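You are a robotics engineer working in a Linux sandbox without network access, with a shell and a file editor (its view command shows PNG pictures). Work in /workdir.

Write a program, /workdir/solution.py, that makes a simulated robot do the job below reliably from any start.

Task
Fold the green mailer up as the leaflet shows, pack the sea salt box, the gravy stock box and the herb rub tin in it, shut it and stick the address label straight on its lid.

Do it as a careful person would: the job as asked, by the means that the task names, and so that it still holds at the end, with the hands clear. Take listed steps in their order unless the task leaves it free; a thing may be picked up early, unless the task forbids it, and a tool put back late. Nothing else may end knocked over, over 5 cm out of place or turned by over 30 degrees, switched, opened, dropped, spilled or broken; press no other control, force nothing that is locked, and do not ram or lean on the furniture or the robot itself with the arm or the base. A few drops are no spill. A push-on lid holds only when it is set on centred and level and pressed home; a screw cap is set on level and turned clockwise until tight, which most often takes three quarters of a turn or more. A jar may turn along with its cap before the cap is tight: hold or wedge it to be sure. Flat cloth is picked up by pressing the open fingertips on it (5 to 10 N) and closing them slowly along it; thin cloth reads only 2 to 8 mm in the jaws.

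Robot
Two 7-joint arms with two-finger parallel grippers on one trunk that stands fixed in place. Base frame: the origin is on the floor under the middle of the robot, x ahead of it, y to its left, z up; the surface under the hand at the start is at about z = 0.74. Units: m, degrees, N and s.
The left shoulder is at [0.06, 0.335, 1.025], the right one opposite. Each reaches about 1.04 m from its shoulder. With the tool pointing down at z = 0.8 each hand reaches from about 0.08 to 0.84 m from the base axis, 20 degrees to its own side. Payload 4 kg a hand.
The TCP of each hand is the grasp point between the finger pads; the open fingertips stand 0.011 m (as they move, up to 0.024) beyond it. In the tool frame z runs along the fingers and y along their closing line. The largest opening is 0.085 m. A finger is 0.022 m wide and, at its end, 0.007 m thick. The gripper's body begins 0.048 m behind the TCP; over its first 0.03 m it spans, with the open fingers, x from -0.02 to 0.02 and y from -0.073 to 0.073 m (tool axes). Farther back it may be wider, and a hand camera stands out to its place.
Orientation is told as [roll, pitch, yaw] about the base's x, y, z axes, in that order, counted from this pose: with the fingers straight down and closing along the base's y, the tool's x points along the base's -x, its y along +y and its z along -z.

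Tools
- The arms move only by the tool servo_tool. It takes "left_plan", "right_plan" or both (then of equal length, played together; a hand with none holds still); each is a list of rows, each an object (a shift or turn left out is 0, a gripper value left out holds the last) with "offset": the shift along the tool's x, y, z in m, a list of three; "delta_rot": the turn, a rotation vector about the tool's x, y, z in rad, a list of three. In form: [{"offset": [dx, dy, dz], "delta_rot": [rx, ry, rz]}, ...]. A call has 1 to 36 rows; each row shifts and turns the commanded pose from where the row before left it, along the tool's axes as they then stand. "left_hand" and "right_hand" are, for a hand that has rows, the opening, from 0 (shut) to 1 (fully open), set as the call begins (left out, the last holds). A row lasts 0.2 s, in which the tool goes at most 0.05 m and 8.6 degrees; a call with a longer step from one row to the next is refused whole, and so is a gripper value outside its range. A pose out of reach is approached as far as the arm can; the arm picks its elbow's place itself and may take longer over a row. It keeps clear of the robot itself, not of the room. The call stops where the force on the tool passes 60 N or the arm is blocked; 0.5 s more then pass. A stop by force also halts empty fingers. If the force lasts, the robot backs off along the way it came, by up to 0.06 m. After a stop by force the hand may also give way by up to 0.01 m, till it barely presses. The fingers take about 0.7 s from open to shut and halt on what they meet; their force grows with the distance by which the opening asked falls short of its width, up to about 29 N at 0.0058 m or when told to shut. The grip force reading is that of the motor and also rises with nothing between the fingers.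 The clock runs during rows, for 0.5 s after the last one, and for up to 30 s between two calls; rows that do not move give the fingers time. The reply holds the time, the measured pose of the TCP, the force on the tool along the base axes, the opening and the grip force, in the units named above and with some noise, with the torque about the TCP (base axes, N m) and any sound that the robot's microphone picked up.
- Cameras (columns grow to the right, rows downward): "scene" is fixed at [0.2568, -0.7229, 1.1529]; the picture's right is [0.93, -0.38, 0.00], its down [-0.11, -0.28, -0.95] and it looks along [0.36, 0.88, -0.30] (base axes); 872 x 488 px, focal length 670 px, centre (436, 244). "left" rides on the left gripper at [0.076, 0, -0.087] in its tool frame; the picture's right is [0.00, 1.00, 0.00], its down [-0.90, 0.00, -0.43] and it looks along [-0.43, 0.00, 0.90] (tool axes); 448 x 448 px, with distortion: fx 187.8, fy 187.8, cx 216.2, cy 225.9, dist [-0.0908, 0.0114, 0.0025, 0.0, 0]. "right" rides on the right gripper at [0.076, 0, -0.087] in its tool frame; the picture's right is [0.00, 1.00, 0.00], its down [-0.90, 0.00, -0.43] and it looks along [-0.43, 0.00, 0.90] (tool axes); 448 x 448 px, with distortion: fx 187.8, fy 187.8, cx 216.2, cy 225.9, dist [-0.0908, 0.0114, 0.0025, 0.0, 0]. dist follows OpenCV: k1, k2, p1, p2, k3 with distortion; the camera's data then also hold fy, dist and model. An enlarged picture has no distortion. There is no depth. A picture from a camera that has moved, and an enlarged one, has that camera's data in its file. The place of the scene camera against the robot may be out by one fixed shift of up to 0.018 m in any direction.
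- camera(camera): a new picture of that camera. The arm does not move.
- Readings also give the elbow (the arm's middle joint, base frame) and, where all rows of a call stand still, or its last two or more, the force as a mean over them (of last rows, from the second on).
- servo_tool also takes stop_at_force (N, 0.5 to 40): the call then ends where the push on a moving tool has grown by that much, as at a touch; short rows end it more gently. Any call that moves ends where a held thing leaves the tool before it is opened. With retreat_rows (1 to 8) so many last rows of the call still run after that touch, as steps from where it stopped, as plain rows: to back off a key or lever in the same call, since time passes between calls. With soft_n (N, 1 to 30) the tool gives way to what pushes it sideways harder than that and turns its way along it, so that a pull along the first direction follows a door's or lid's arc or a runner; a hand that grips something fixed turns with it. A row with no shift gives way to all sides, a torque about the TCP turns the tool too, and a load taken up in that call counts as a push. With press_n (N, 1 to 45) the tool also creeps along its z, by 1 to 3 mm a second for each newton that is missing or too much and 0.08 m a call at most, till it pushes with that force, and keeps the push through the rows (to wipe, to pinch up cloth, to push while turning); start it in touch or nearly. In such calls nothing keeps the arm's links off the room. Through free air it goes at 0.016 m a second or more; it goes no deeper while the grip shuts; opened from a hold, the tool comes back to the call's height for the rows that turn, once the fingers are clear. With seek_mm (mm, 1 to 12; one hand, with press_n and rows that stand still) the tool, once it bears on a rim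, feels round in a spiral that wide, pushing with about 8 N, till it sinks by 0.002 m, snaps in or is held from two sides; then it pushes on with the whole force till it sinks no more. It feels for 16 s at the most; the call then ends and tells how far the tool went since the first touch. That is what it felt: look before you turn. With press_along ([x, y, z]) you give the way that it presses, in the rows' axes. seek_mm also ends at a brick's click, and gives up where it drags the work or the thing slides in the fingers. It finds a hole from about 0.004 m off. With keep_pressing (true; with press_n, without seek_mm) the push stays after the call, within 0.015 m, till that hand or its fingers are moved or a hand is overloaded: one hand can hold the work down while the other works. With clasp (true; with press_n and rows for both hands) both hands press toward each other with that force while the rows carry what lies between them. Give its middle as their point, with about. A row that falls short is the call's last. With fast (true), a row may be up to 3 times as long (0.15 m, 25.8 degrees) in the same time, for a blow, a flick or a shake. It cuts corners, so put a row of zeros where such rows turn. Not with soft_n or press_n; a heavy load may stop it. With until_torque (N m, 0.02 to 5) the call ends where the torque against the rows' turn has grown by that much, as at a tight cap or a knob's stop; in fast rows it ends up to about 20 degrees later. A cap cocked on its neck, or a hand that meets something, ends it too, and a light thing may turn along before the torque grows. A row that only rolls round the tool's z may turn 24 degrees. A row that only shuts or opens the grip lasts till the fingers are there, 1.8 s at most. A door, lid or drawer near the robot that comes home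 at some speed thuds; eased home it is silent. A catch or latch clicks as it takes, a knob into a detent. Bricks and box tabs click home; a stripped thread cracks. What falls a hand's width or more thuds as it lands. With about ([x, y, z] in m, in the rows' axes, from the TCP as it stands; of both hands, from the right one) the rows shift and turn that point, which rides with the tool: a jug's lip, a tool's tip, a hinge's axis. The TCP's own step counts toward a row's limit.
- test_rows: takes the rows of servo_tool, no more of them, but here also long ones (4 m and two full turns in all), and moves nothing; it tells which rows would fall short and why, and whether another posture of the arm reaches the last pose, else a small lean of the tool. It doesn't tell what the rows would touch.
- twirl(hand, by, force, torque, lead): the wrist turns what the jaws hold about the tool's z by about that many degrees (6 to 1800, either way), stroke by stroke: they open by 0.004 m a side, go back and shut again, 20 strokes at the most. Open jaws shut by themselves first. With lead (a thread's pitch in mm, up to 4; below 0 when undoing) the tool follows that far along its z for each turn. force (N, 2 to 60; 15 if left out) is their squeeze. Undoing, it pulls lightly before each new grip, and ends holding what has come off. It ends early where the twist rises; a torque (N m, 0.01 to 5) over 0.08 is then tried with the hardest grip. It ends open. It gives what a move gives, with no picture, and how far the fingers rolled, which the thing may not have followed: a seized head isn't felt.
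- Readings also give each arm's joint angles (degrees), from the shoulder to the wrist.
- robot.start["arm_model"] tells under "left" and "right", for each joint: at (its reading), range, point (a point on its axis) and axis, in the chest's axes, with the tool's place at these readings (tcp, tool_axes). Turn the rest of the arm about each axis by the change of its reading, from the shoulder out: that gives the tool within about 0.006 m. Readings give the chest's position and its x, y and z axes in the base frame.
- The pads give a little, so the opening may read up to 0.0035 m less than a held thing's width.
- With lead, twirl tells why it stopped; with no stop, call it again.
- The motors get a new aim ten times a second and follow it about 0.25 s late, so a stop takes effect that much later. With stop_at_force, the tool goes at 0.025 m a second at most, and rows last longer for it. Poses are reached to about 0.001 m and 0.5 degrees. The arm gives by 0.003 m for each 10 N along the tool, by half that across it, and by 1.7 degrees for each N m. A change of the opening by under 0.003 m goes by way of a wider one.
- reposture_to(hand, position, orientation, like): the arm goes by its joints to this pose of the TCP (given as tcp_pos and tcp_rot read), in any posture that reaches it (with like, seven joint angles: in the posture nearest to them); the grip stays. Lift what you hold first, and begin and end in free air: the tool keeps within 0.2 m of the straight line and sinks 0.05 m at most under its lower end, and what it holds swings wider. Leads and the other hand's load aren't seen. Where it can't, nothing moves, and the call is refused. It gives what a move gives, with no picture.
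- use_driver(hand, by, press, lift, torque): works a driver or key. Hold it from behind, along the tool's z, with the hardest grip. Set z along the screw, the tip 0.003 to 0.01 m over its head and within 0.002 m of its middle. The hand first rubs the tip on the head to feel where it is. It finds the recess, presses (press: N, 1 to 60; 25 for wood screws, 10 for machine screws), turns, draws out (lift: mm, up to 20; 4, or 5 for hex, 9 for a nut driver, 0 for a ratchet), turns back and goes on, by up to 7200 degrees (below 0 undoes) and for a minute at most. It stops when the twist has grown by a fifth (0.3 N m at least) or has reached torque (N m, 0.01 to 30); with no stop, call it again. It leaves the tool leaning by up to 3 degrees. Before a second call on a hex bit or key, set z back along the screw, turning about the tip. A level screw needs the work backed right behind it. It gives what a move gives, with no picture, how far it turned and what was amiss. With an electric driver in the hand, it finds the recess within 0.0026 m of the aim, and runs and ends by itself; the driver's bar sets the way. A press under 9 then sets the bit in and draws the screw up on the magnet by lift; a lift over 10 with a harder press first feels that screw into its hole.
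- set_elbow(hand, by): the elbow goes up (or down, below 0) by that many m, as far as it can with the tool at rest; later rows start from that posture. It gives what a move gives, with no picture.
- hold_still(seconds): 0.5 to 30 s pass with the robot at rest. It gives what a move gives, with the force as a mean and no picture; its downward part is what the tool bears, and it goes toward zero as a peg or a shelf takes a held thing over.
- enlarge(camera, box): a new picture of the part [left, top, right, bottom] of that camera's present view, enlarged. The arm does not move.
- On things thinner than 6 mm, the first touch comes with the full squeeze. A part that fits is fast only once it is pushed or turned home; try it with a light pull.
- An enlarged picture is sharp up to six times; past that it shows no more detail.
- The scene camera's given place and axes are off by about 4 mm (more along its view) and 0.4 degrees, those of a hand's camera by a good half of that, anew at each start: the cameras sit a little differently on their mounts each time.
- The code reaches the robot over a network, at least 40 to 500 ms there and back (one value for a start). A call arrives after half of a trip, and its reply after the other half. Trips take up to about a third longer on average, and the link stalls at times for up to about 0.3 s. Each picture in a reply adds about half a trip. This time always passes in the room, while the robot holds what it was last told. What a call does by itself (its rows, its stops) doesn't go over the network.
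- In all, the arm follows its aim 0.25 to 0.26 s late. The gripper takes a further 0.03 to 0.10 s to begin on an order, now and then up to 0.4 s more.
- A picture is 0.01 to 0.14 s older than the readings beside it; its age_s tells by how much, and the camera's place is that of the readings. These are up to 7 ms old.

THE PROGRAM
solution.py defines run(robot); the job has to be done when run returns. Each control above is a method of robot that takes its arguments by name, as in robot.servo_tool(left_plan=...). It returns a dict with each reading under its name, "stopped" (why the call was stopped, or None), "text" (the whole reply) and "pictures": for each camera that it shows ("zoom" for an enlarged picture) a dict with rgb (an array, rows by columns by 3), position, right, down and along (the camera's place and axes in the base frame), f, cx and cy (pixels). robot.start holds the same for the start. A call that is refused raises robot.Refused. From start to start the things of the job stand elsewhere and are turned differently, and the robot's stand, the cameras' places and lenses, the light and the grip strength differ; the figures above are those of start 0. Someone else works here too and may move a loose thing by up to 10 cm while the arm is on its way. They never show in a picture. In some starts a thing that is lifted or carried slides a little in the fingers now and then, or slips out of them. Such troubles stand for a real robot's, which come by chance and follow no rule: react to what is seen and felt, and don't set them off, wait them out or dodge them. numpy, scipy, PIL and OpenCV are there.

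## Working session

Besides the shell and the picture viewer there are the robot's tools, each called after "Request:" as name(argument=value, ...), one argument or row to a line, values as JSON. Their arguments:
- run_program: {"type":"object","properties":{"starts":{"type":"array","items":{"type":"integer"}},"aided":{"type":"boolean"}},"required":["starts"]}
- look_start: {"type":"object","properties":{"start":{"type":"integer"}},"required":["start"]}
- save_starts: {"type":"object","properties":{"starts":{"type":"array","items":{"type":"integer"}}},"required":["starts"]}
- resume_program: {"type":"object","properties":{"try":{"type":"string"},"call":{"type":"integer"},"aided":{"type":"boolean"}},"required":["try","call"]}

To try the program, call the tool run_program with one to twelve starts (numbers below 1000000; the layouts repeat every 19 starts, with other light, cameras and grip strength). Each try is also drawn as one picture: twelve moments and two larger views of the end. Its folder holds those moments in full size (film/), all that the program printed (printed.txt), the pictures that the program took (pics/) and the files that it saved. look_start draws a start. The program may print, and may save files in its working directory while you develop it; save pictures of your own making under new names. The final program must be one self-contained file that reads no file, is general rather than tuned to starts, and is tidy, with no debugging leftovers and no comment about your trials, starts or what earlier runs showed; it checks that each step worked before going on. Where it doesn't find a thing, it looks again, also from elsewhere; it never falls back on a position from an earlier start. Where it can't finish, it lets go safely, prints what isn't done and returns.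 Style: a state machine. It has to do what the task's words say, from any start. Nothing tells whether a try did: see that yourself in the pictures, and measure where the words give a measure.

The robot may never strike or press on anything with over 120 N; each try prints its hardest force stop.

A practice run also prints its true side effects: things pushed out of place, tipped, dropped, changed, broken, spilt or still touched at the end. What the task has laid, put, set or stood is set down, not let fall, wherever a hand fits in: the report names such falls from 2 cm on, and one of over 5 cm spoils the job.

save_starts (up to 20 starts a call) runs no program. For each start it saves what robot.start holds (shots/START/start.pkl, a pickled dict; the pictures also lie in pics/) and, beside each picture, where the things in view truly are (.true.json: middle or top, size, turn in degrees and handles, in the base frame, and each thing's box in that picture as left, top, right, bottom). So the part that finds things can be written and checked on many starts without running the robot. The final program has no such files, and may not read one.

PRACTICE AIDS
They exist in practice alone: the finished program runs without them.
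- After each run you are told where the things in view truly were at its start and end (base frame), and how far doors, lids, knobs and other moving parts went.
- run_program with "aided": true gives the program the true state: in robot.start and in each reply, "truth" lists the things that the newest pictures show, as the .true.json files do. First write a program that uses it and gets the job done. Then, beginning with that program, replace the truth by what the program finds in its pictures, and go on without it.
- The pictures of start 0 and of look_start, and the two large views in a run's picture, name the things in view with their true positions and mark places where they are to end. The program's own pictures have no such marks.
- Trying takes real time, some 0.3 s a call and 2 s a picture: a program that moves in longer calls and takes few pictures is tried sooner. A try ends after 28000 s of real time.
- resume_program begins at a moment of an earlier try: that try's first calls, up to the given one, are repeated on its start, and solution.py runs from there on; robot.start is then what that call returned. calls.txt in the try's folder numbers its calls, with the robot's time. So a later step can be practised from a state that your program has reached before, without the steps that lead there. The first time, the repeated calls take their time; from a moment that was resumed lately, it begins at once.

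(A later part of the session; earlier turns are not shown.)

```bash
cd /workdir && cat src/g_move* src/e_things* src/c_box*
```

```text
# ---------------------------------------------------------------------------- making room

GRIP_HEIGHT = 0.008
CLASP_V, EAR_END = 0.09, 0.1502
WORK_Y, WORK_YAW = 0.05, -90


def patch(u0, u1, v0, v1):
    return np.array([(u, v, 0) for u in sweep(u0, u1, 0.02) for v in sweep(v0, v1, 0.02)])


# Where the hands come down on the table, and where they pass low over it, while they fold.
FINGER_ROOM = np.vstack([patch(-0.29, 0.29, -0.07, 0.07), patch(-0.21, 0.21, -0.14, 0.33)])
HAND_ROOM = np.vstack([patch(-0.3, 0.3, -0.16, 0.18), patch(-0.24, 0.24, 0.18, 0.3)])
OUTLINE = MAILER.marks[MAILER.cut][::3]
CLASP_POINTS = np.array([(side * (EAR_END + 0.02), CLASP_V, 0) for side in (-1, 1)])

# The direction of the hand's camera, and how far the wrist leans toward it.
Grasp = namedtuple("Grasp", "camera lean")


def heading(direction):
    return np.degrees(np.arctan2(direction[1], direction[0]))


class Mover(Watcher):
    """Takes the goods in the left hand and slides the mailer with both."""

    def travel(self, aims, height, grips=None):
        """Up to a clear height, across, and down to each hand's aim."""
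        paths = {}
        for hand, aim in aims.items():
            now = self.arms.aim(hand, aim.tip)
            top = self.z + height
            paths[hand] = [now._replace(point=vec(*now.point[:2], max(top, now.point[2]))),
                           aim._replace(point=vec(*aim.point[:2], max(top, aim.point[2]))), aim]
        if grips:
            self.arms.move({hand: path[:1] for hand, path in paths.items()},
                           {hand: self.arms.opening(hand) + 0.003 for hand in paths})
            paths = {hand: path[1:] for hand, path in paths.items()}
        self.arms.move(paths, grips)
        for hand in aims:
            self.arms.settle(hand)

    def change_posture(self, hand, posture):
        """High up on its own side of the mailer, bring an arm into the upright or the level posture."""
        arms, side = self.arms, SIDE[hand]
        now = arms.aim(hand, fingertips())
        u, v, w = self.box.to_local(now.point)
        with suppress(OutOfReach):
            arms.go(hand, now._replace(point=self.box.to_base((side * max(0.22, side * u), v, max(w, 0.13)))),
                    now._replace(point=self.box.to_base((side * 0.22, 0.03, 0.31))))
        camera = TO_BACK if (hand, posture) == ("right", LEVEL) else TO_LEFT
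        aim = self.box.aim((side * 0.2, 0.03, 0.31), camera, (side * 80 * (posture == LEVEL), 0))
        try:
            arms.reposture(hand, aim, posture)
        except self.robot.Refused:
            arms.reposture(hand, self.box.aim((side * 0.32, 0.03, 0.33), TO_BACK), UPRIGHT)
            arms.reposture(hand, aim, posture)

    def stand_aside(self):
        """Give the left hand the room over the middle of the table."""
        if self.arms.tip("right")[1] > -0.2:
            self.travel({"right": BASE.aim((0.5, -0.28, self.z + 0.25), 0)}, 0.25)

    def feel_table(self):
        """Touch the middle of the flat card to learn the table's height."""
        arms = self.arms
        self.stand_aside()
        self.travel({"left": BASE.aim(self.box.to_base((0, 0.06, 0.025)), 90)}, 0.15, {"left": 0.0})
        if not arms.shift("left", vec(0, 0, -0.045), step=0.003, stop_at_force=3):
            raise Trouble("the table is not where it seems to be")
        arms.stay("left", 2)
        self.z = arms.tip("left")[2] - CARD
        arms.shift("left", vec(0, 0, 0.02), step=0.012)
        if self.locate() > 0.02:
            raise Trouble("the mailer has moved")

    @staticmethod
    def grasp_aim(good, place, grasp, w):
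        frame = Frame(*place.origin, grasp.camera - TO_FRONT)
        return frame.aim((0, -good.hold_at, w), TO_FRONT, (0, -grasp.lean), fingertips(good.width))

    def grasp_for(self, good, leans):
        """A grasp within the arm's reach with the first of these leans that allows one, or None."""
        place = self.places[good.name]
        toward = heading(SHOULDER["left"] - place.origin) % 360
        cameras = [min(toward, 165), 90] if good.length == good.width else [place.yaw, place.yaw + 180]
        cameras = sorted((c for c in cameras if abs(wrap(c - 45)) < 145), key=lambda c: abs(wrap(c - 100)))
        for tolerance in (1, 8):
            for grasp in (Grasp(camera, lean) for lean in leans for camera in cameras):
                aim = self.grasp_aim(good, place, grasp, GRIP_HEIGHT)
                if np.linalg.norm(within_reach("left", aim).lean - aim.lean) < tolerance:
                    return grasp
        return None

    def packing_leans(self, good):
        return range(good.lean, 17, 2)

    def seek(self, good):
        """Look for a good all over the table."""
        for views in self.overlook():
            place = self.find_good(good, views, self.work_area())
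            if place:
                self.places[good.name] = place
                return self.stand_aside()
        raise Trouble(f"the {good.name} is not to be seen")

    def pick(self, good, leans):
        """Take a good from the table; tells the grasp, or None if no such grasp reaches it."""
        arms = self.arms
        opening = min(FULL_OPENING, good.width + 0.028)
        for height in (0.11, 0.045, 0.045, 0.045, 0.045):
            grasp, place = self.grasp_for(good, leans), self.places[good.name]
            if not grasp:
                return None
            self.travel({"left": self.grasp_aim(good, place, grasp, height)}, height, {"left": opening})
            seen = self.find_good(good, self.look(("left", "scene"), place), self.near(place))
            self.seen(good, seen)
            if not seen:
                self.seek(good)
                continue
            self.places[good.name] = seen
            if height < 0.1 and np.linalg.norm(seen.origin - place.origin) < 0.006:
                break
        else:
            raise Trouble(f"the {good.name} is not where it was seen")
        if good.length != good.width:
            grasp = grasp._replace(camera=grasp.camera + wrap(seen.yaw - grasp.camera, 180))
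        arms.go("left", self.grasp_aim(good, seen, grasp, 0.028), step=0.015)
        if arms.go("left", self.grasp_aim(good, seen, grasp, GRIP_HEIGHT), step=0.004, stop_at_force=5):
            raise Trouble(f"a finger came down on the {good.name}")
        arms.stay("left", 3, grip=0.0)
        self.note("gripped", ["left"])
        if abs(arms.opening("left") - good.width) > 0.006:
            raise Trouble(f"the {good.name} is not in the hand")
        arms.load = good
        arms.go("left", self.grasp_aim(good, seen, grasp, 0.035), step=0.02)
        return grasp

    def set_down(self, good, aim_at):
        """Lower the good till it bears on something, and let go."""
        arms = self.arms
        arms.settle("left")
        arms.go("left", aim_at(GRIP_HEIGHT - 0.0015), step=0.004, stop_at_force=6)
        self.note("down", ["left"])
        arms.load = None
        arms.stay("left", 3, grip=good.width + 0.007)
        arms.go("left", aim_at(max(0.04, arms.tip("left")[2] - self.z + 0.02)), step=0.015)

    def park(self, good, keep_out):
        """Move a good to a bare place that is easy to reach and clear of the given points."""
        grasp = self.pick(good, sorted(range(-45, 46, 5), key=abs))
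        if not grasp:
            raise Trouble(f"the {good.name} is out of reach")
        chart, start = self.table.chart, self.places[good.name]
        places = chart.places()
        room = [self.table.room(self.feeder()) - 0.01, self.table.inward(places), self.distance_to_points(keep_out)]
        room += [chart.distance_from(place.origin) - 0.05 for name, place in self.places.items() if name != good.name]
        reach = chart.distance_from(SHOULDER["left"])
        worth = np.minimum(np.min(room, 0), 0.06) - 0.03 * chart.distance_from(start.origin) - np.abs(reach - np.clip(reach, 0.34, 0.62))
        worth[(places[..., 1] < 0.1) | (places[..., 1] > 0.58)] = -1
        goal = Frame(*places[np.unravel_index(worth.argmax(), worth.shape)], self.z, 120)
        aim_at = partial(self.grasp_aim, good, goal, grasp._replace(camera=goal.yaw))
        self.arms.go("left", aim_at(0.035))
        self.set_down(good, aim_at)
        self.places[good.name] = goal

    def distance_to_points(self, points):
        chart = self.table.chart
        marked = np.zeros(chart.shape, bool)
        marked[tuple(chart.index_of(points[:, :2]).T)] = True
        return chart.distance_to(marked)

    def work_place(self):
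        """Where to fold: the lid away, the front wall over the table's edge, room for the hands."""
        table = self.table
        room, frames = table.room(self.feeder()), []
        for y in np.arange(-0.06, 0.181, 0.005):
            edge = np.polyval(table.edge, y)
            frames.append(Frame(np.clip(0.44, edge + 0.075, edge + 0.11), y, self.z, WORK_YAW))

        def cost(frame):
            crowding = np.maximum(0, 0.01 - table.chart.read(room, frame.to_base(HAND_ROOM)))
            goods = frame.to_local([place.origin for place in self.places.values()])
            in_the_way = np.linalg.norm(goods[:, None] - FINGER_ROOM, axis=2).min(1) < 0.045
            return 2 * crowding.sum() + 0.03 * in_the_way.sum() + abs(frame.origin[1] - WORK_Y)

        return min(frames, key=cost)

    def route_to(self, goal):
        """Frames along which the flat mailer slides to the goal, as clear of other things as can be."""
        table, pivot = self.table, vec(0, CLASP_V, 0)
        ends = np.array([frame.to_base(pivot)[:2] for frame in (self.box, goal)])
        grid = Chart(0.01, ends.min(0) - 0.16, np.ptp(ends, axis=0) + 0.32)
        yaws = sweep(self.box.yaw, self.box.yaw + wrap(goal.yaw - self.box.yaw), 5)
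        room = table.room(self.feeder())
        from_goods = self.distance_to_points(np.array([place.origin for place in self.places.values()]))
        cost = []
        for yaw in yaws:
            outline, tips = (grid.places()[:, :, None] + ((points - pivot) @ turn_z(yaw).T)[:, :2] for points in (OUTLINE, CLASP_POINTS))
            far = np.linalg.norm(tips[:, :, ::1 if sin(yaw) < 0 else -1] - [SHOULDER[hand][:2] for hand in HANDS], axis=3)
            wants = ((0.025 - table.chart.read(room, outline), 20), (0.06 - table.chart.read(room, tips), 20),
                     (0.05 - table.chart.read(from_goods, outline), 1), (0.03 - table.inward(tips), 20), (far - 0.7, 5))
            cost.append(1 + sum(weight * (100 * np.maximum(lack, 0).max(2)) ** 2 for lack, weight in wants))
        cells = cheapest_path(np.array(cost), (0, *grid.index_of(ends[0])), (-1, *grid.index_of(ends[1])))
        path = np.column_stack([grid.place_of(cells[:, 1:]), yaws[cells[:, 0]]])
        path = np.vstack([[(*ends[0], yaws[0])] * 3, path[1:-1], [(*ends[1], yaws[-1])] * 3])
        path = (path[:-2] + path[1:-1] + path[2:]) / 3
        return [Frame(*vec(x, y, self.z) - turn_z(yaw) @ pivot, yaw) for x, y, yaw in path]

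    def slide(self, frames, half, v, w):
        """Clasp the mailer between the fingertips at u = ±half and slide it through the frames.

        It ends early where the hands have to change sides, or if the mailer is not at the first frame.
        """
        arms = self.arms
        way = -np.sign(sin(frames[0].yaw + np.clip(frames[-1].yaw - frames[0].yaw, -10, 10)))
        limit = 0.02 + max(0, way * sin(frames[0].yaw))
        frames = list(takewhile(lambda frame: way * sin(frame.yaw) < limit, frames))
        camera = TO_RIGHT if cos(frames[len(frames) // 2].yaw) > 0.4 else TO_LEFT

        def at(frame, gap, up=0.0):
            """One behind the other, the hands lean apart so that the arms keep clear."""
            lean = 14 * cos(frame.yaw) ** 2
            return {hand: frame.aim((way * side * (half + PAD_HALF_WIDTH + gap), v, w + up + PAD_THICKNESS * sin(lean)),
                                    camera, (0, -side * np.sign(cos(frame.yaw)) * lean)) for hand, side in SIDE.items()}

        def move(*stations, step):
            arms.move({hand: [aims[hand] for aims in stations] for hand in HANDS}, step=step)

        self.travel(at(frames[0], 0.01, 0.035), 0.13, dict.fromkeys(HANDS, 0.0))
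        if self.locate() > 0.008:
            return
        move(at(self.box, 0.01, 0.005), step=0.015)
        for hand in HANDS:
            arms.settle(hand)
        move(at(self.box, 0.007), at(self.box, -0.0025), step=0.004)
        self.note("clasped")
        move(*[at(frame, -0.0025) for frame in frames[1:] or frames], step=0.016)
        self.box = frames[-1]
        self.note("slid")
        move(at(self.box, 0.006), at(self.box, 0.01, 0.04), step=0.015)
# ---------------------------------------------------------------------------- the things

def mailer_shape():
    """The blank's panels, each with its parent, a point of its crease and the way it lies from there."""
    side_top = HALF_LENGTH + WALL
    inner, rim = side_top + WALL_TOP, HALF_WIDTH + WALL
    end, tuck = inner + INNER_WALL, rim + LID
    ear = [(EAR_HINGE, 0.0625), (0.1502, 0.064), (0.1502, 0.1145), (0.124, 0.1285), (EAR_HINGE, 0.13)]
    wing = [(WING_HINGE, 0.134), (0.11, 0.141), (0.131, 0.158), (0.1513, 0.184), (0.1513, 0.218), (WING_HINGE, 0.241)]
    flap = [(0.0827, tuck), (0.0827, 0.294), (0.077, 0.308), (0.063, 0.314)]
    panels = {"front": ("floor", (0, -HALF_WIDTH), (0, -1), rectangle(-EAR_HINGE, EAR_HINGE, -rim, -HALF_WIDTH)),
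              "back": ("floor", (0, HALF_WIDTH), (0, 1), rectangle(-EAR_HINGE, EAR_HINGE, HALF_WIDTH, rim)),
              "lid": ("back", (0, rim), (0, 1), rectangle(-WING_HINGE, WING_HINGE, rim, tuck)),
              "tuck": ("lid", (0, tuck), (0, 1), flap + [(-u, v) for u, v in flap[::-1]])}
    for hand, side in SIDE.items():
        inner_wall = [(inner, -0.0563), (end, -0.0533), (end, 0.0533), (inner, 0.0563)]
        for name, parent, crease, outline in (
                ("front ear", "front", EAR_HINGE, [(u, -v) for u, v in ear]),
                ("back ear", "back", EAR_HINGE, ear),
                ("wing", "lid", WING_HINGE, wing),
                ("wall", "floor", HALF_LENGTH, rectangle(HALF_LENGTH, side_top, -0.0604, 0.0604)),
                ("top", hand + " wall", side_top, rectangle(side_top, inner, -0.0563, 0.0563)),
                ("inner", hand + " top", inner, inner_wall)):
            panels[f"{hand} {name}"] = parent, (side * crease, 0), (side, 0), [(side * u, v) for u, v in outline]
    names = ["floor", *panels]
    outlines = [rectangle(-HALF_LENGTH, HALF_LENGTH, -HALF_WIDTH, HALF_WIDTH)] + [panel[3] for panel in panels.values()]
    faces = [(part, [(u, v, HINGE_W) for u, v in outline]) for part, outline in enumerate(outlines)]
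    hinges = [(names.index(parent), vec(*point, HINGE_W), np.cross(vec(*way, 0), vec(0, 0, 1))) for parent, point, way, _ in panels.values()]
    return Shape(GREEN, faces, hinges, CARD), list(panels)


MAILER, CREASES = mailer_shape()


def block(colour, length, width, height):
    return prism(colour, rectangle(-length / 2, length / 2, -width / 2, width / 2), height)


def tin(colour, width, height):
    return prism(colour, [(cos(a) * width / 2, sin(a) * width / 2) for a in range(0, 360, 20)], height)


# `place` is where it is set down in the mailer, `push_to` the u to which it is then slid, `hold_at`
# how far in front of its middle the fingers take it and `lean` how far the wrist leans forward.
Good = namedtuple("Good", "name shape length width height place push_to hold_at lean")
GOODS = (Good("sea salt box", block(BLUE, 0.070, 0.046, 0.018), 0.070, 0.046, 0.018, (-0.016, 0.004), -0.052, 0.0, 0),
         Good("herb rub tin", tin(YELLOW, 0.052, 0.018), 0.052, 0.052, 0.018, (0.018, 0.022), 0.051, 0.0, 11),
         Good("gravy stock box", block(RED, 0.075, 0.040, 0.017), 0.075, 0.040, 0.017, (0.002, 0.004), None, 0.015, 0))

LABEL_HALF = 0.046
# The label's state ends with how far its right side and its front are raised.
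LABEL = Shape(WHITE, [(2, [(u, v, 0) for u, v in rectangle(-LABEL_HALF, LABEL_HALF, -LABEL_HALF, LABEL_HALF)])],
              [(0, vec(0, 0, 0), vec(0, -1, 0)), (1, vec(0, 0, 0), vec(-1, 0, 0))])
FEEDER_HEIGHT = 0.0755
FEEDER_TOP = np.array([(u, v, 0) for u, v in rectangle(-0.06, 0.06, -0.022, 0.096)])
DARK_RIM = np.minimum(FEEDER_TOP, 0.06)
# ---------------------------------------------------------------------------- the mailer

CARD = 0.003
HINGE_W = CARD / 2
HALF_LENGTH = 0.0983        # to the creases of the side walls
HALF_WIDTH = 0.059          # to the creases of the front and back walls
WALL = 0.073
EAR_HINGE, EAR = 0.095, 0.056
WALL_TOP, INNER_WALL, TAB = 0.0068, 0.072, 0.003
LID, TUCK = 0.115, 0.066
WING_HINGE, WING = 0.087, 0.066


class Frame:
    """A place on the table with a turn about the vertical."""

    def __init__(self, x, y, z, yaw):
        self.origin, self.yaw, self.axes = vec(x, y, z), yaw, turn_z(yaw)

    def to_base(self, point):
        return self.origin + np.asarray(point, float) @ self.axes.T

    def to_local(self, point):
        return (np.asarray(point, float) - self.origin) @ self.axes

    def aim(self, point, camera, lean=(0, 0), tip=None):
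        """An aim in this frame; `camera` is the direction in which the hand's camera stands out."""
        return Aim(self.to_base(point), wrist_yaw(self.yaw + camera + 180), self.axes[:2, :2] @ vec(*lean),
                   fingertips() if tip is None else tip)


TO_RIGHT, TO_BACK, TO_LEFT, TO_FRONT = 0, 90, 180, 270
OUTWARD = {"left": TO_LEFT, "right": TO_RIGHT}
```

```bash
cd /workdir && cat src/d_sight* src/l_job*
```

```text
# ---------------------------------------------------------------------------- seeing

CAMERAS = HANDS + ("scene",)
MOUNT_SPREAD = {"left": vec(*[0.003] * 3, *[0.005] * 3), "right": vec(*[0.003] * 3, *[0.005] * 3),
                "scene": vec(*[0.012] * 3, *[0.008] * 3)}

# `measure` is how strongly a pixel shows the colour; `least` is the share of its brightness that counts.
Colour = namedtuple("Colour", "measure least")
GREEN = Colour(lambda r, g, b: g - np.maximum(r, b), 0.13)
BLUE = Colour(lambda r, g, b: np.minimum(b - r, 2.5 * (b - g)), 0.06)
RED = Colour(lambda r, g, b: r - g - 1.5 * np.maximum(g - b, 0), 0.055)
YELLOW = Colour(lambda r, g, b: np.minimum(r, g) - b - np.abs(r - g) / 2, 0.11)
WHITE = Colour(lambda r, g, b: cv2.morphologyEx(np.minimum(r, b), cv2.MORPH_CLOSE, np.ones((5, 5))) - 0.7, 0.0)


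def tint_of(picture):
    """A camera's colour cast, from the lightest pixels of a picture that overlooks the table."""
    pixels = np.reshape(picture["rgb"], (-1, 3))
    return np.median(pixels[pixels.min(1) >= np.percentile(pixels.min(1), 95)], 0)


class View:
    """A picture without distortion, its colours as shares of the table's grey."""

    def __init__(self, camera, picture, mount, tint):
        self.camera, self.mount = camera, mount
        self.given = vec(*picture["position"]), np.column_stack([picture[key] for key in ("right", "down", "along")])
        self.lens = np.array([[picture["f"], 0, picture["cx"]], [0, picture.get("fy", picture["f"]), picture["cy"]], [0, 0, 1]])
        rgb = np.ascontiguousarray(picture["rgb"]).astype(np.float32)
        light = rgb.reshape(-1, 3)[::7]
        light = light[np.ptp(light / tint, axis=1) < 0.2 * (light / tint).max(1)]
        rgb /= np.median(light[light[:, 1] >= np.percentile(light[:, 1], 65)], 0)
        if "dist" in picture:
            bent, self.lens = self.lens, self.lens + [[0, 0, 30], [0, 0, 30], [0, 0, 0]]
            size = rgb.shape[1] + 60, rgb.shape[0] + 60
            maps = cv2.initUndistortRectifyMap(bent, vec(*picture["dist"]), None, self.lens, size, cv2.CV_32FC1)
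            rgb = cv2.remap(rgb, *maps, cv2.INTER_LINEAR)
        self.rgb = cv2.GaussianBlur(rgb, (0, 0), 0.6)
        self.brightness = self.rgb.max(2)
        self.chroma = self.brightness - self.rgb.min(2)
        self.behind_arms = np.zeros(self.brightness.shape, np.uint8)
        self.layers = {}

    def dark(self, limit=0.36):
        return (self.brightness < limit) & (self.chroma < 0.05)

    def own_hand(self, limit=0.36):
        """The dark pixels that join up with the bottom of a hand camera's picture."""
        dark = self.dark(limit) & (self.camera in HANDS)
        blobs = cv2.connectedComponents(dark.astype(np.uint8))[1]
        return dark & np.isin(blobs, blobs[-1])

    def mask(self, balls, farthest):
        """Note what the balls hide that are nearer than the given point."""
        eye, axes = self.pose()
        for middle, radius in balls:
            depth = (middle - eye) @ axes[:, 2]
            if radius + 0.02 < depth and np.linalg.norm(middle - eye) < np.linalg.norm(farthest - eye) + 0.08:
                cv2.circle(self.behind_arms, self.project(middle).astype(int).tolist(), int(self.lens[0, 0] * radius / depth), 1, -1)

    def pose(self):
        place, axes = self.given
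        return place + axes @ self.mount[:3], axes @ Rotation.from_rotvec(self.mount[3:]).as_matrix()

    def matrix(self):
        place, axes = self.pose()
        return self.lens @ np.column_stack([axes.T, -axes.T @ place])

    def project(self, points):
        matrix = self.matrix()
        image = points @ matrix[:, :3].T + matrix[:, 3]
        return image[..., :2] / np.maximum(image[..., 2:], 0.01)

    def plain(self):
        """Which pixels look like bare table."""
        contrast = cv2.morphologyEx(self.rgb, cv2.MORPH_GRADIENT, np.ones((3, 3))).max(2)
        busy = (contrast > 0.08) | (self.chroma > 0.06) | (self.brightness < 0.55)
        return cv2.morphologyEx(busy.astype(np.uint8), cv2.MORPH_CLOSE, np.ones((9, 9))) == 0

    def layer(self, colour):
        """How strongly each pixel shows a colour, and a vote: 1 for it, -1 against, 0 where hidden."""
        if colour not in self.layers:
            measure = colour.measure(*cv2.split(self.rgb))
            shown = (measure > colour.least * (self.brightness + 0.08)).astype(np.uint8)
            shown = cv2.morphologyEx(shown, cv2.MORPH_CLOSE, np.ones((3, 3)))
            hidden = (self.own_hand(0.72) if colour is WHITE else self.dark()) | (self.behind_arms > 0)
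            if colour is WHITE:
                shown[hidden] = 0
            self.layers[colour] = measure, np.where(shown, 1, np.where(hidden, 0, -1)).astype(np.float32)
        return self.layers[colour]


def sample(image, pixels):
    return cv2.remap(image, pixels.astype(np.float32), None, cv2.INTER_LINEAR)


class Chart:
    """A grid over the work area, for pictures laid out on a level plane: x down the rows, y across."""

    def __init__(self, cell, corner=(0.1, -0.8), size=(1.0, 1.7)):
        self.cell, self.corner = cell, vec(*corner)
        self.shape = tuple(np.round(vec(*size) / cell).astype(int))

    def place_of(self, index):
        return self.corner + self.cell * np.asarray(index)

    def index_of(self, place):
        return np.clip(np.round((place - self.corner) / self.cell).astype(int), 0, vec(*self.shape).astype(int) - 1)

    def read(self, image, places):
        return image[tuple(np.moveaxis(self.index_of(places[..., :2]), -1, 0))]

    def lay(self, view, image, z):
        plane = np.array([[0, self.cell, self.corner[0]], [self.cell, 0, self.corner[1]], [0, 0, z], [0, 0, 1]])
        warp = view.matrix() @ plane
        rows, columns = np.indices(self.shape)
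        ahead = warp[2, 0] * columns + warp[2, 1] * rows + warp[2, 2] > 0.01
        return ahead * cv2.warpPerspective(image.astype(np.float32), warp, self.shape[::-1], flags=cv2.INTER_LINEAR | cv2.WARP_INVERSE_MAP)

    def votes(self, views, colour, z):
        """The mean vote of the views that see each cell."""
        laid = np.array([self.lay(view, view.layer(colour)[1], z) for view in views])
        return laid.sum(0) / np.maximum(np.abs(laid).sum(0), 1)

    def paint(self, polygons):
        image = np.zeros(self.shape, np.uint8)
        for polygon in polygons:
            corners = (polygon[:, :2] - self.corner)[:, ::-1] / self.cell
            cv2.fillConvexPoly(image, np.round(corners * 16).astype(np.int32), 1, shift=4)
        return image

    def places(self):
        return self.place_of(np.moveaxis(np.indices(self.shape), 0, -1))

    def distance_from(self, place):
        return np.linalg.norm(self.places() - place[:2], axis=2)

    def distance_to(self, taken):
        return self.cell * cv2.distanceTransform((taken == 0).astype(np.uint8), cv2.DIST_L2, 5)


def rectangle(u0, u1, v0, v1):
    return [(u0, v0), (u1, v0), (u1, v1), (u0, v1)]


def covered(corners, normals, eye, rays, depth=np.inf):
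    """Which rays from the eye pass through a convex face, within that multiple of their length."""
    relative = corners - eye
    sides = np.tensordot(rays, np.cross(relative, np.roll(relative, -1, 1)), (1, 2))
    reach = (relative[:, 0] * normals).sum(1) / (rays @ normals.T + 1e-12)
    return (((sides >= 0).all(2) | (sides <= 0).all(2)) & (reach > 0) & (reach < depth)).any(1)


class Shape:
    """Convex faces on hinged parts. Its state is x, y, z, yaw and the angle of each hinge."""

    def __init__(self, colour, faces, hinges=(), thickness=0.0):
        self.colour, self.hinges, self.thickness = colour, hinges, thickness
        self.parts = np.array([part for part, _ in faces])
        most = max(len(outline) for _, outline in faces)
        self.corners = np.array([[*outline, *[outline[-1]] * (most - len(outline))] for _, outline in faces], float)
        areas = np.cross(self.corners, np.roll(self.corners, -1, 1)).sum(1)
        self.normals = areas / np.linalg.norm(areas, axis=1, keepdims=True)
        marks = []
        for face, outline in enumerate(self.corners):
            for first, second in zip(outline, np.roll(outline, -1, 0)):
                length = np.linalg.norm(second - first)
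                count = int(round(length / (0.007 if thickness else 0.004)))
                marks += [(face, first + (second - first) * (k + 0.5) / count, (second - first) / length) for k in range(count)]
        self.mark_faces, self.marks, self.tangents = map(np.array, zip(*marks))
        self.outwards = np.cross(self.tangents, self.normals[self.mark_faces])
        eye = vec(0, 0, 5)
        self.cut = (thickness > 0) & ~covered(self.corners, self.normals, eye, self.marks + 0.001 * self.outwards - eye)

    def placements(self, state):
        """The turn and the shift of each face."""
        turns, shifts = [turn_z(state[3])], [state[:3]]
        for (parent, point, axis), angle in zip(self.hinges, state[4:]):
            turns.append(turns[parent] @ turn(axis, angle))
            shifts.append(shifts[parent] + (turns[parent] - turns[-1]) @ point)
        return np.array(turns)[self.parts], np.array(shifts)[self.parts]

    def outlines(self, state):
        turns, shifts = self.placements(state)
        return self.corners @ turns.transpose(0, 2, 1) + shifts[:, None]

    def points(self, state):
        turns, shifts = self.placements(state)
        return np.einsum("nij,nj->ni", turns[self.mark_faces], self.marks) + shifts[self.mark_faces]

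    def matches(self, views, z, chart, yaws, where=1, rim=None):
        """The places (x, y, yaw) where the flat shape matches best on a level plane, the best first."""
        votes, cell = chart.votes(views, self.colour, z), chart.cell
        half = cell * np.ceil((np.linalg.norm(self.corners[..., :2], axis=2).max() + 0.06) / cell)
        stencil, scores = Chart(cell, (-half, -half), (2 * half + cell,) * 2), []
        for yaw in yaws:
            inside = stencil.paint(self.corners @ turn_z(yaw).T)
            around = stencil.distance_to(inside) < 0.014 if rim is None else stencil.paint([rim @ turn_z(yaw).T])
            around = around * (1 - inside)
            scores.append(cv2.filter2D(votes, -1, (inside / inside.sum() - around / around.sum()) / 2, borderType=cv2.BORDER_CONSTANT))
        best = np.max(scores, 0) * where
        for _ in range(8):
            index = np.unravel_index(best.argmax(), best.shape)
            if best[index] < 0.4:
                return
            yield vec(*chart.place_of(index), yaws[np.argmax([score[index] for score in scores])])
            best[chart.distance_from(chart.place_of(index)) < 0.04] = 0

    def overlap(self, state, views):
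        """The votes of the pixels that the shape covers, in a coarse drawing."""
        outlines, total = self.outlines(state), 0
        for view in views:
            votes = view.layer(self.colour)[1][::2, ::2]
            drawing = np.zeros(votes.shape, np.uint8)
            for corners in np.round(np.clip(view.project(outlines), -4000, 4000) * 8).astype(np.int32):
                cv2.fillConvexPoly(drawing, corners, 1, shift=4)
            total += votes[drawing > 0].sum()
        return total

    def scan(self, state, index, values, views):
        """The state with one value changed to the one that overlaps best; in doubt it stays."""
        trials = np.tile(state, (len(values) + 1, 1))
        trials[1:, index] = values
        return max(trials, key=lambda trial: self.overlap(trial, views) - 1.5 * abs(trial[index] - state[index]))

    def fit_roughly(self, state, spread, views):
        """Move each free value in shrinking steps for as long as the overlap grows."""
        expected, state = state, state.copy()
        free = np.flatnonzero(spread)

        def worth(trial):
            return self.overlap(trial, views) - 6 * (((trial - expected)[free] / spread[free]) ** 2).sum()

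        best = worth(state)
        for share in (1, 1, 0.5, 0.5, 0.25, 0.12):
            for index in free:
                for step in (share * spread[index], -share * spread[index]):
                    while True:
                        trial = state.copy()
                        trial[index] += step
                        gain = worth(trial) - best
                        if gain <= 0:
                            break
                        state, best = trial, best + gain
        return state

    def edges_in(self, view, state, reach):
        """Match the visible outline to the picture's edges.

        Returns the marks that were matched, how far off each is in pixels, how that changes as
        the mark moves, and how many marks should have been seen.
        """
        measure, votes = view.layer(self.colour)
        turns = self.placements(state)[0]
        outlines, normals = self.outlines(state), np.einsum("fij,fj->fi", turns, self.normals)
        tangents, outwards = (np.einsum("nij,nj->ni", turns[self.mark_faces], x) for x in (self.tangents, self.outwards))
        eye, axes = view.pose()
        points = self.points(state)
        distance = np.linalg.norm(points - eye, axis=1, keepdims=True)
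        rays = (points - eye) / distance
        facing = (rays * normals[self.mark_faces]).sum(1, keepdims=True)
        across = np.cross(tangents, rays)
        across *= np.sign((across * outwards).sum(1, keepdims=True)) / (np.linalg.norm(across, axis=1, keepdims=True) + 1e-9)
        cut_shows = self.cut & ((rays * outwards).sum(1) < -0.3)
        points = points - np.sign(facing) * normals[self.mark_faces] * self.thickness / 2
        beyond = points + across * (0.0005 + 1.5 * distance / view.lens[0, 0])
        pixels = view.project(points)
        seen = (np.abs(facing[:, 0]) > 0.08) & ((points - eye) @ axes[:, 2] > 0.05)
        seen &= ((pixels > 3) & (pixels < vec(*votes.shape[::-1]) - 4)).all(1)
        seen &= ~covered(outlines, normals, eye, points - eye, 0.996) & (cut_shows | ~covered(outlines, normals, eye, beyond - eye))
        index = np.flatnonzero(seen)
        if not len(index):
            return index, np.zeros(0), np.zeros((0, 3)), 0
        points, pixels = points[index], pixels[index]
        along = view.project(points + 1e-4 * tangents[index]) - pixels
        normal = along[:, ::-1] * (1, -1) / (np.linalg.norm(along, axis=1, keepdims=True) + 1e-12)
        normal *= np.sign((normal * (view.project(beyond[index]) - pixels)).sum(1, keepdims=True))
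        offsets = np.arange(-reach - 1.5, reach + 1.6, 0.5)
        profile = sample(measure, pixels[:, None] + normal[:, None] * offsets[:, None])
        drop, offsets = profile[:, :-4] - profile[:, 4:], offsets[2:-2]
        peak = 1 + (drop * np.exp(-0.5 * (offsets / reach) ** 2))[:, 1:-1].argmax(1)
        before, here, after = (drop[np.arange(len(peak)), peak + k] for k in (-1, 0, 1))
        miss = offsets[peak] + np.clip(0.25 * (after - before) / np.maximum(2 * here - before - after, 1e-6), -0.5, 0.5)
        sides = sample(votes, pixels[:, None] + normal[:, None] * (miss[:, None, None] + vec(-2, 3)[:, None]))
        open_to_view = (np.abs(sides) > 0.3).all(1)
        matched = open_to_view & (here > 0.025) & (sides[:, 0] > 0)
        slope = np.column_stack([((view.project(points + 1e-4 * axis) - pixels) * normal).sum(1) for axis in np.eye(3)]) / 1e-4
        return index[matched], miss[matched], slope[matched], open_to_view.sum()

    def fit(self, state, spread, views, calibrate=False, reaches=(7, 5, 3.5, 2.5, 2, 2)):
        """Fit the outline to the edges in the views; with `calibrate`, the cameras' mounts too.

        Returns the state, the doubt that is left in it, and the share of the outline that was found.
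        """
        expected, state = state, state.copy()
        free = np.flatnonzero(spread)
        mounts = {view.camera: view.mount for view in views} if calibrate else {}
        scales = np.concatenate([spread[free], *[MOUNT_SPREAD[camera] for camera in mounts]])
        for reach in reaches:
            points = self.points(state)
            moves = np.array([self.points(state + 0.01 * spread * (np.arange(len(state)) == k)) - points for k in free]) / 0.01
            stiffness, pull = np.eye(len(scales)), -np.concatenate([(state - expected)[free], *mounts.values()]) / scales
            found = wanted = 0
            for view in views:
                index, miss, slope, count = self.edges_in(view, state, reach)
                rows = np.zeros((len(index), len(scales)))
                rows[:, :len(free)] = np.einsum("knj,nj->nk", moves[:, index], slope)
                if calibrate:
                    eye, axes = view.pose()
                    column = len(free) + 6 * list(mounts).index(view.camera)
                    rows[:, column:column + 6] = -np.hstack([slope @ axes, np.cross(points[index] - eye, slope) @ axes]) * MOUNT_SPREAD[view.camera]
                weighted = rows.T / (1 + (miss / (0.35 * reach)) ** 2)
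                stiffness, pull = stiffness + weighted @ rows, pull + weighted @ miss
                found, wanted = found + (np.abs(miss) < 1.2).sum(), wanted + count
            step = np.linalg.solve(stiffness, pull) * scales
            state[free] += step[:len(free)]
            for mount, change in zip(mounts.values(), step[len(free):].reshape(-1, 6)):
                mount += change
        doubt = np.zeros(len(state))
        doubt[free] = (np.sqrt(np.diag(np.linalg.inv(stiffness))) * scales)[:len(free)]
        return state, doubt, found / max(wanted, 20)


def prism(colour, outline, height):
    """A thing with upright sides."""
    top = [(*corner, height) for corner in outline]
    sides = [[(*a, 0), (*b, 0), (*b, height), (*a, height)] for a, b in zip(outline, outline[1:] + outline[:1])]
    return Shape(colour, [(0, face) for face in [top] + sides])




# ---------------------------------------------------------------------------- the job

MOST_FAILURES = 5


class Job(Labeller):
    """The state machine: a state's step leads on to the next state or, if it fails, to another try."""

    def __init__(self, robot):
        super().__init__(robot)
        self.states = {
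            "find the things": self.survey,
            "slide the blank to the table's edge": self.place_blank,
            "crease the back wall": self.crease_back,
            "crease the front wall": self.crease_front,
            "stand the front wall up": partial(self.stand_wall, "front"),
            "stand the back wall up": partial(self.stand_wall, "back"),
            "fold the right ears in": partial(self.fold_ears, "right"),
            "fold the left ears in": partial(self.fold_ears, "left"),
            "raise the left side": partial(self.raise_side, "left"),
            "lock the left side": partial(self.lock_side, "left"),
            "raise the right side": partial(self.raise_side, "right"),
            "lock the right side": partial(self.lock_side, "right"),
            **{f"pack the {good.name}": partial(self.pack, good) for good in GOODS},
            "fold the lid's flaps": self.fold_flaps,
            "shut the lid": self.shut_lid,
            "bring the mailer within reach of the label": self.ready_box,
            "peel the label": self.peel_label,
            "lay the label on the lid": self.lay_label,
            "press the label down": self.press_label,
        }

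    def find_all(self, views, first_time):
        """Find every thing, the mailer still flat; tells whether all were there."""
        self.box = self.find_blank(views, calibrate=first_time)
        if not self.box:
            return False
        if first_time:
            blank = MAILER.outlines(state_of(self.box, self.folds.values()))
            self.table = Table([view for view in views if view.camera in HANDS], self.z, blank)
        self.places = {good.name: self.find_good(good, views, self.work_area()) for good in GOODS}
        self.label = self.find_label(views, self.work_area())
        if not (self.label and all(self.places.values())):
            return False
        self.table.forget(self.label.to_base((0, 0.03, 0)), 0.14)
        for place in self.places.values():
            self.table.forget(place.origin, 0.062)
        return True

    def survey(self):
        at_start = [self.view(camera, self.robot.start) for camera in HANDS if not self.failures]
        for hand in HANDS:
            self.arms.reposture(hand, VANTAGES[0][hand], UPRIGHT)
        for views in islice(self.overlook(), 1, None):
            if self.find_all(at_start + views, True):
                self.feel_table()
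                self.box = self.find_blank(at_start + views, calibrate=True) or self.box
                return
        raise Trouble("not all things are to be seen")

    def place_blank(self):
        for attempt in range(7):
            if (attempt or self.failures) and not any(self.find_all(views, False) for views in self.overlook(1)):
                raise Trouble("not all things are to be seen")
            goal = self.work_place()
            off = self.box.origin - goal.origin
            there = abs(off[0]) < 0.006 and abs(off[1]) < 0.012 and abs(wrap(self.box.yaw - goal.yaw)) < 2.5
            route = [self.box] if there else self.route_to(goal)
            swept = [frame.to_base(np.vstack([OUTLINE, CLASP_POINTS])) for frame in route]
            keep_out = np.vstack(swept + [route[-1].to_base(FINGER_ROOM)])
            self.planned(goal, route)
            for good in GOODS:
                if np.linalg.norm((keep_out - self.places[good.name].origin)[:, :2], axis=1).min() < (0.038 if there else 0.045):
                    self.stand_aside()
                    self.park(good, keep_out)
            if there:
                return
            self.slide(route, EAR_END, CLASP_V, 0.0003)
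        raise Trouble("the blank does not go where it is wanted")

    def draw_back(self, hand):
        """Open a hand a little, draw it back the way it points and take it out to its side."""
        arms, side = self.arms, SIDE[hand]
        if arms.tip(hand)[2] < self.z + 0.27:
            arms.stay(hand, 3, grip=min(arms.opening(hand) + 0.015, FULL_OPENING))
            with suppress(OutOfReach):
                arms.shift(hand, -0.07 * arms.pose(hand)[1][:, 2], step=0.015)
                arms.rise([hand], self.z + 0.13)
        if abs(wrap(self.box.yaw - WORK_YAW)) < 45:
            self.change_posture(hand, UPRIGHT)
            arms.go(hand, self.box.aim((side * 0.28, -0.02, 0.15), TO_FRONT - 30))
        else:
            with suppress(OutOfReach):
                arms.shift(hand, vec(0, -side * 0.15, 0.05))

    def let_go(self):
        """Set down the good that is carried and take the hands clear; the label stays in the hand."""
        arms = self.arms
        if arms.load:
            arms.load = None
            arms.shift("left", vec(0, 0, self.z - arms.tip("left")[2]), step=0.005, stop_at_force=3)
        # The hand that holds the mailer down is the last to leave.
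        for hand in sorted(HANDS, key=lambda hand: arms.force(hand)[2]):
            if hand == "right" and self.label_held:
                arms.rise([hand], self.z + 0.17)
            elif self.box:
                self.draw_back(hand)

    def recover(self, state, giving_up):
        """Get the hands clear after a failure; tells in which state to go on."""
        names = list(self.states)
        try:
            self.let_go()
            if giving_up and self.label_held:
                self.return_label()
                self.let_go()
            if names.index(state) > 1:
                self.locate()
        except (Trouble, self.robot.Refused) as trouble:
            print(f"After letting go: {trouble}.")
        go_back = state == "peel the label" or state == "crease the back wall" and self.folds["back"] < 4
        return names[names.index(state) - go_back]

    def run(self):
        names, failures = list(self.states), Counter()
        successor = dict(zip(names, names[1:]))
        state = names[0]
        while state:
            self.failures = failures[state]
            try:
                self.entering(state)
                self.states[state]()
                state = successor.get(state)
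            except (Trouble, self.robot.Refused) as trouble:
                print(f"Could not {state}: {trouble}.")
                self.failed(trouble)
                failures[state] += 1
                if failures[state] == MOST_FAILURES:
                    self.recover(state, giving_up=True)
                    print("Not done: " + "; ".join(names[names.index(state):]) + ".")
                    return
                state = self.recover(state, giving_up=False)
        print("The mailer is folded, packed, shut and labelled.")


def run(robot):
    Job(robot).run()
```

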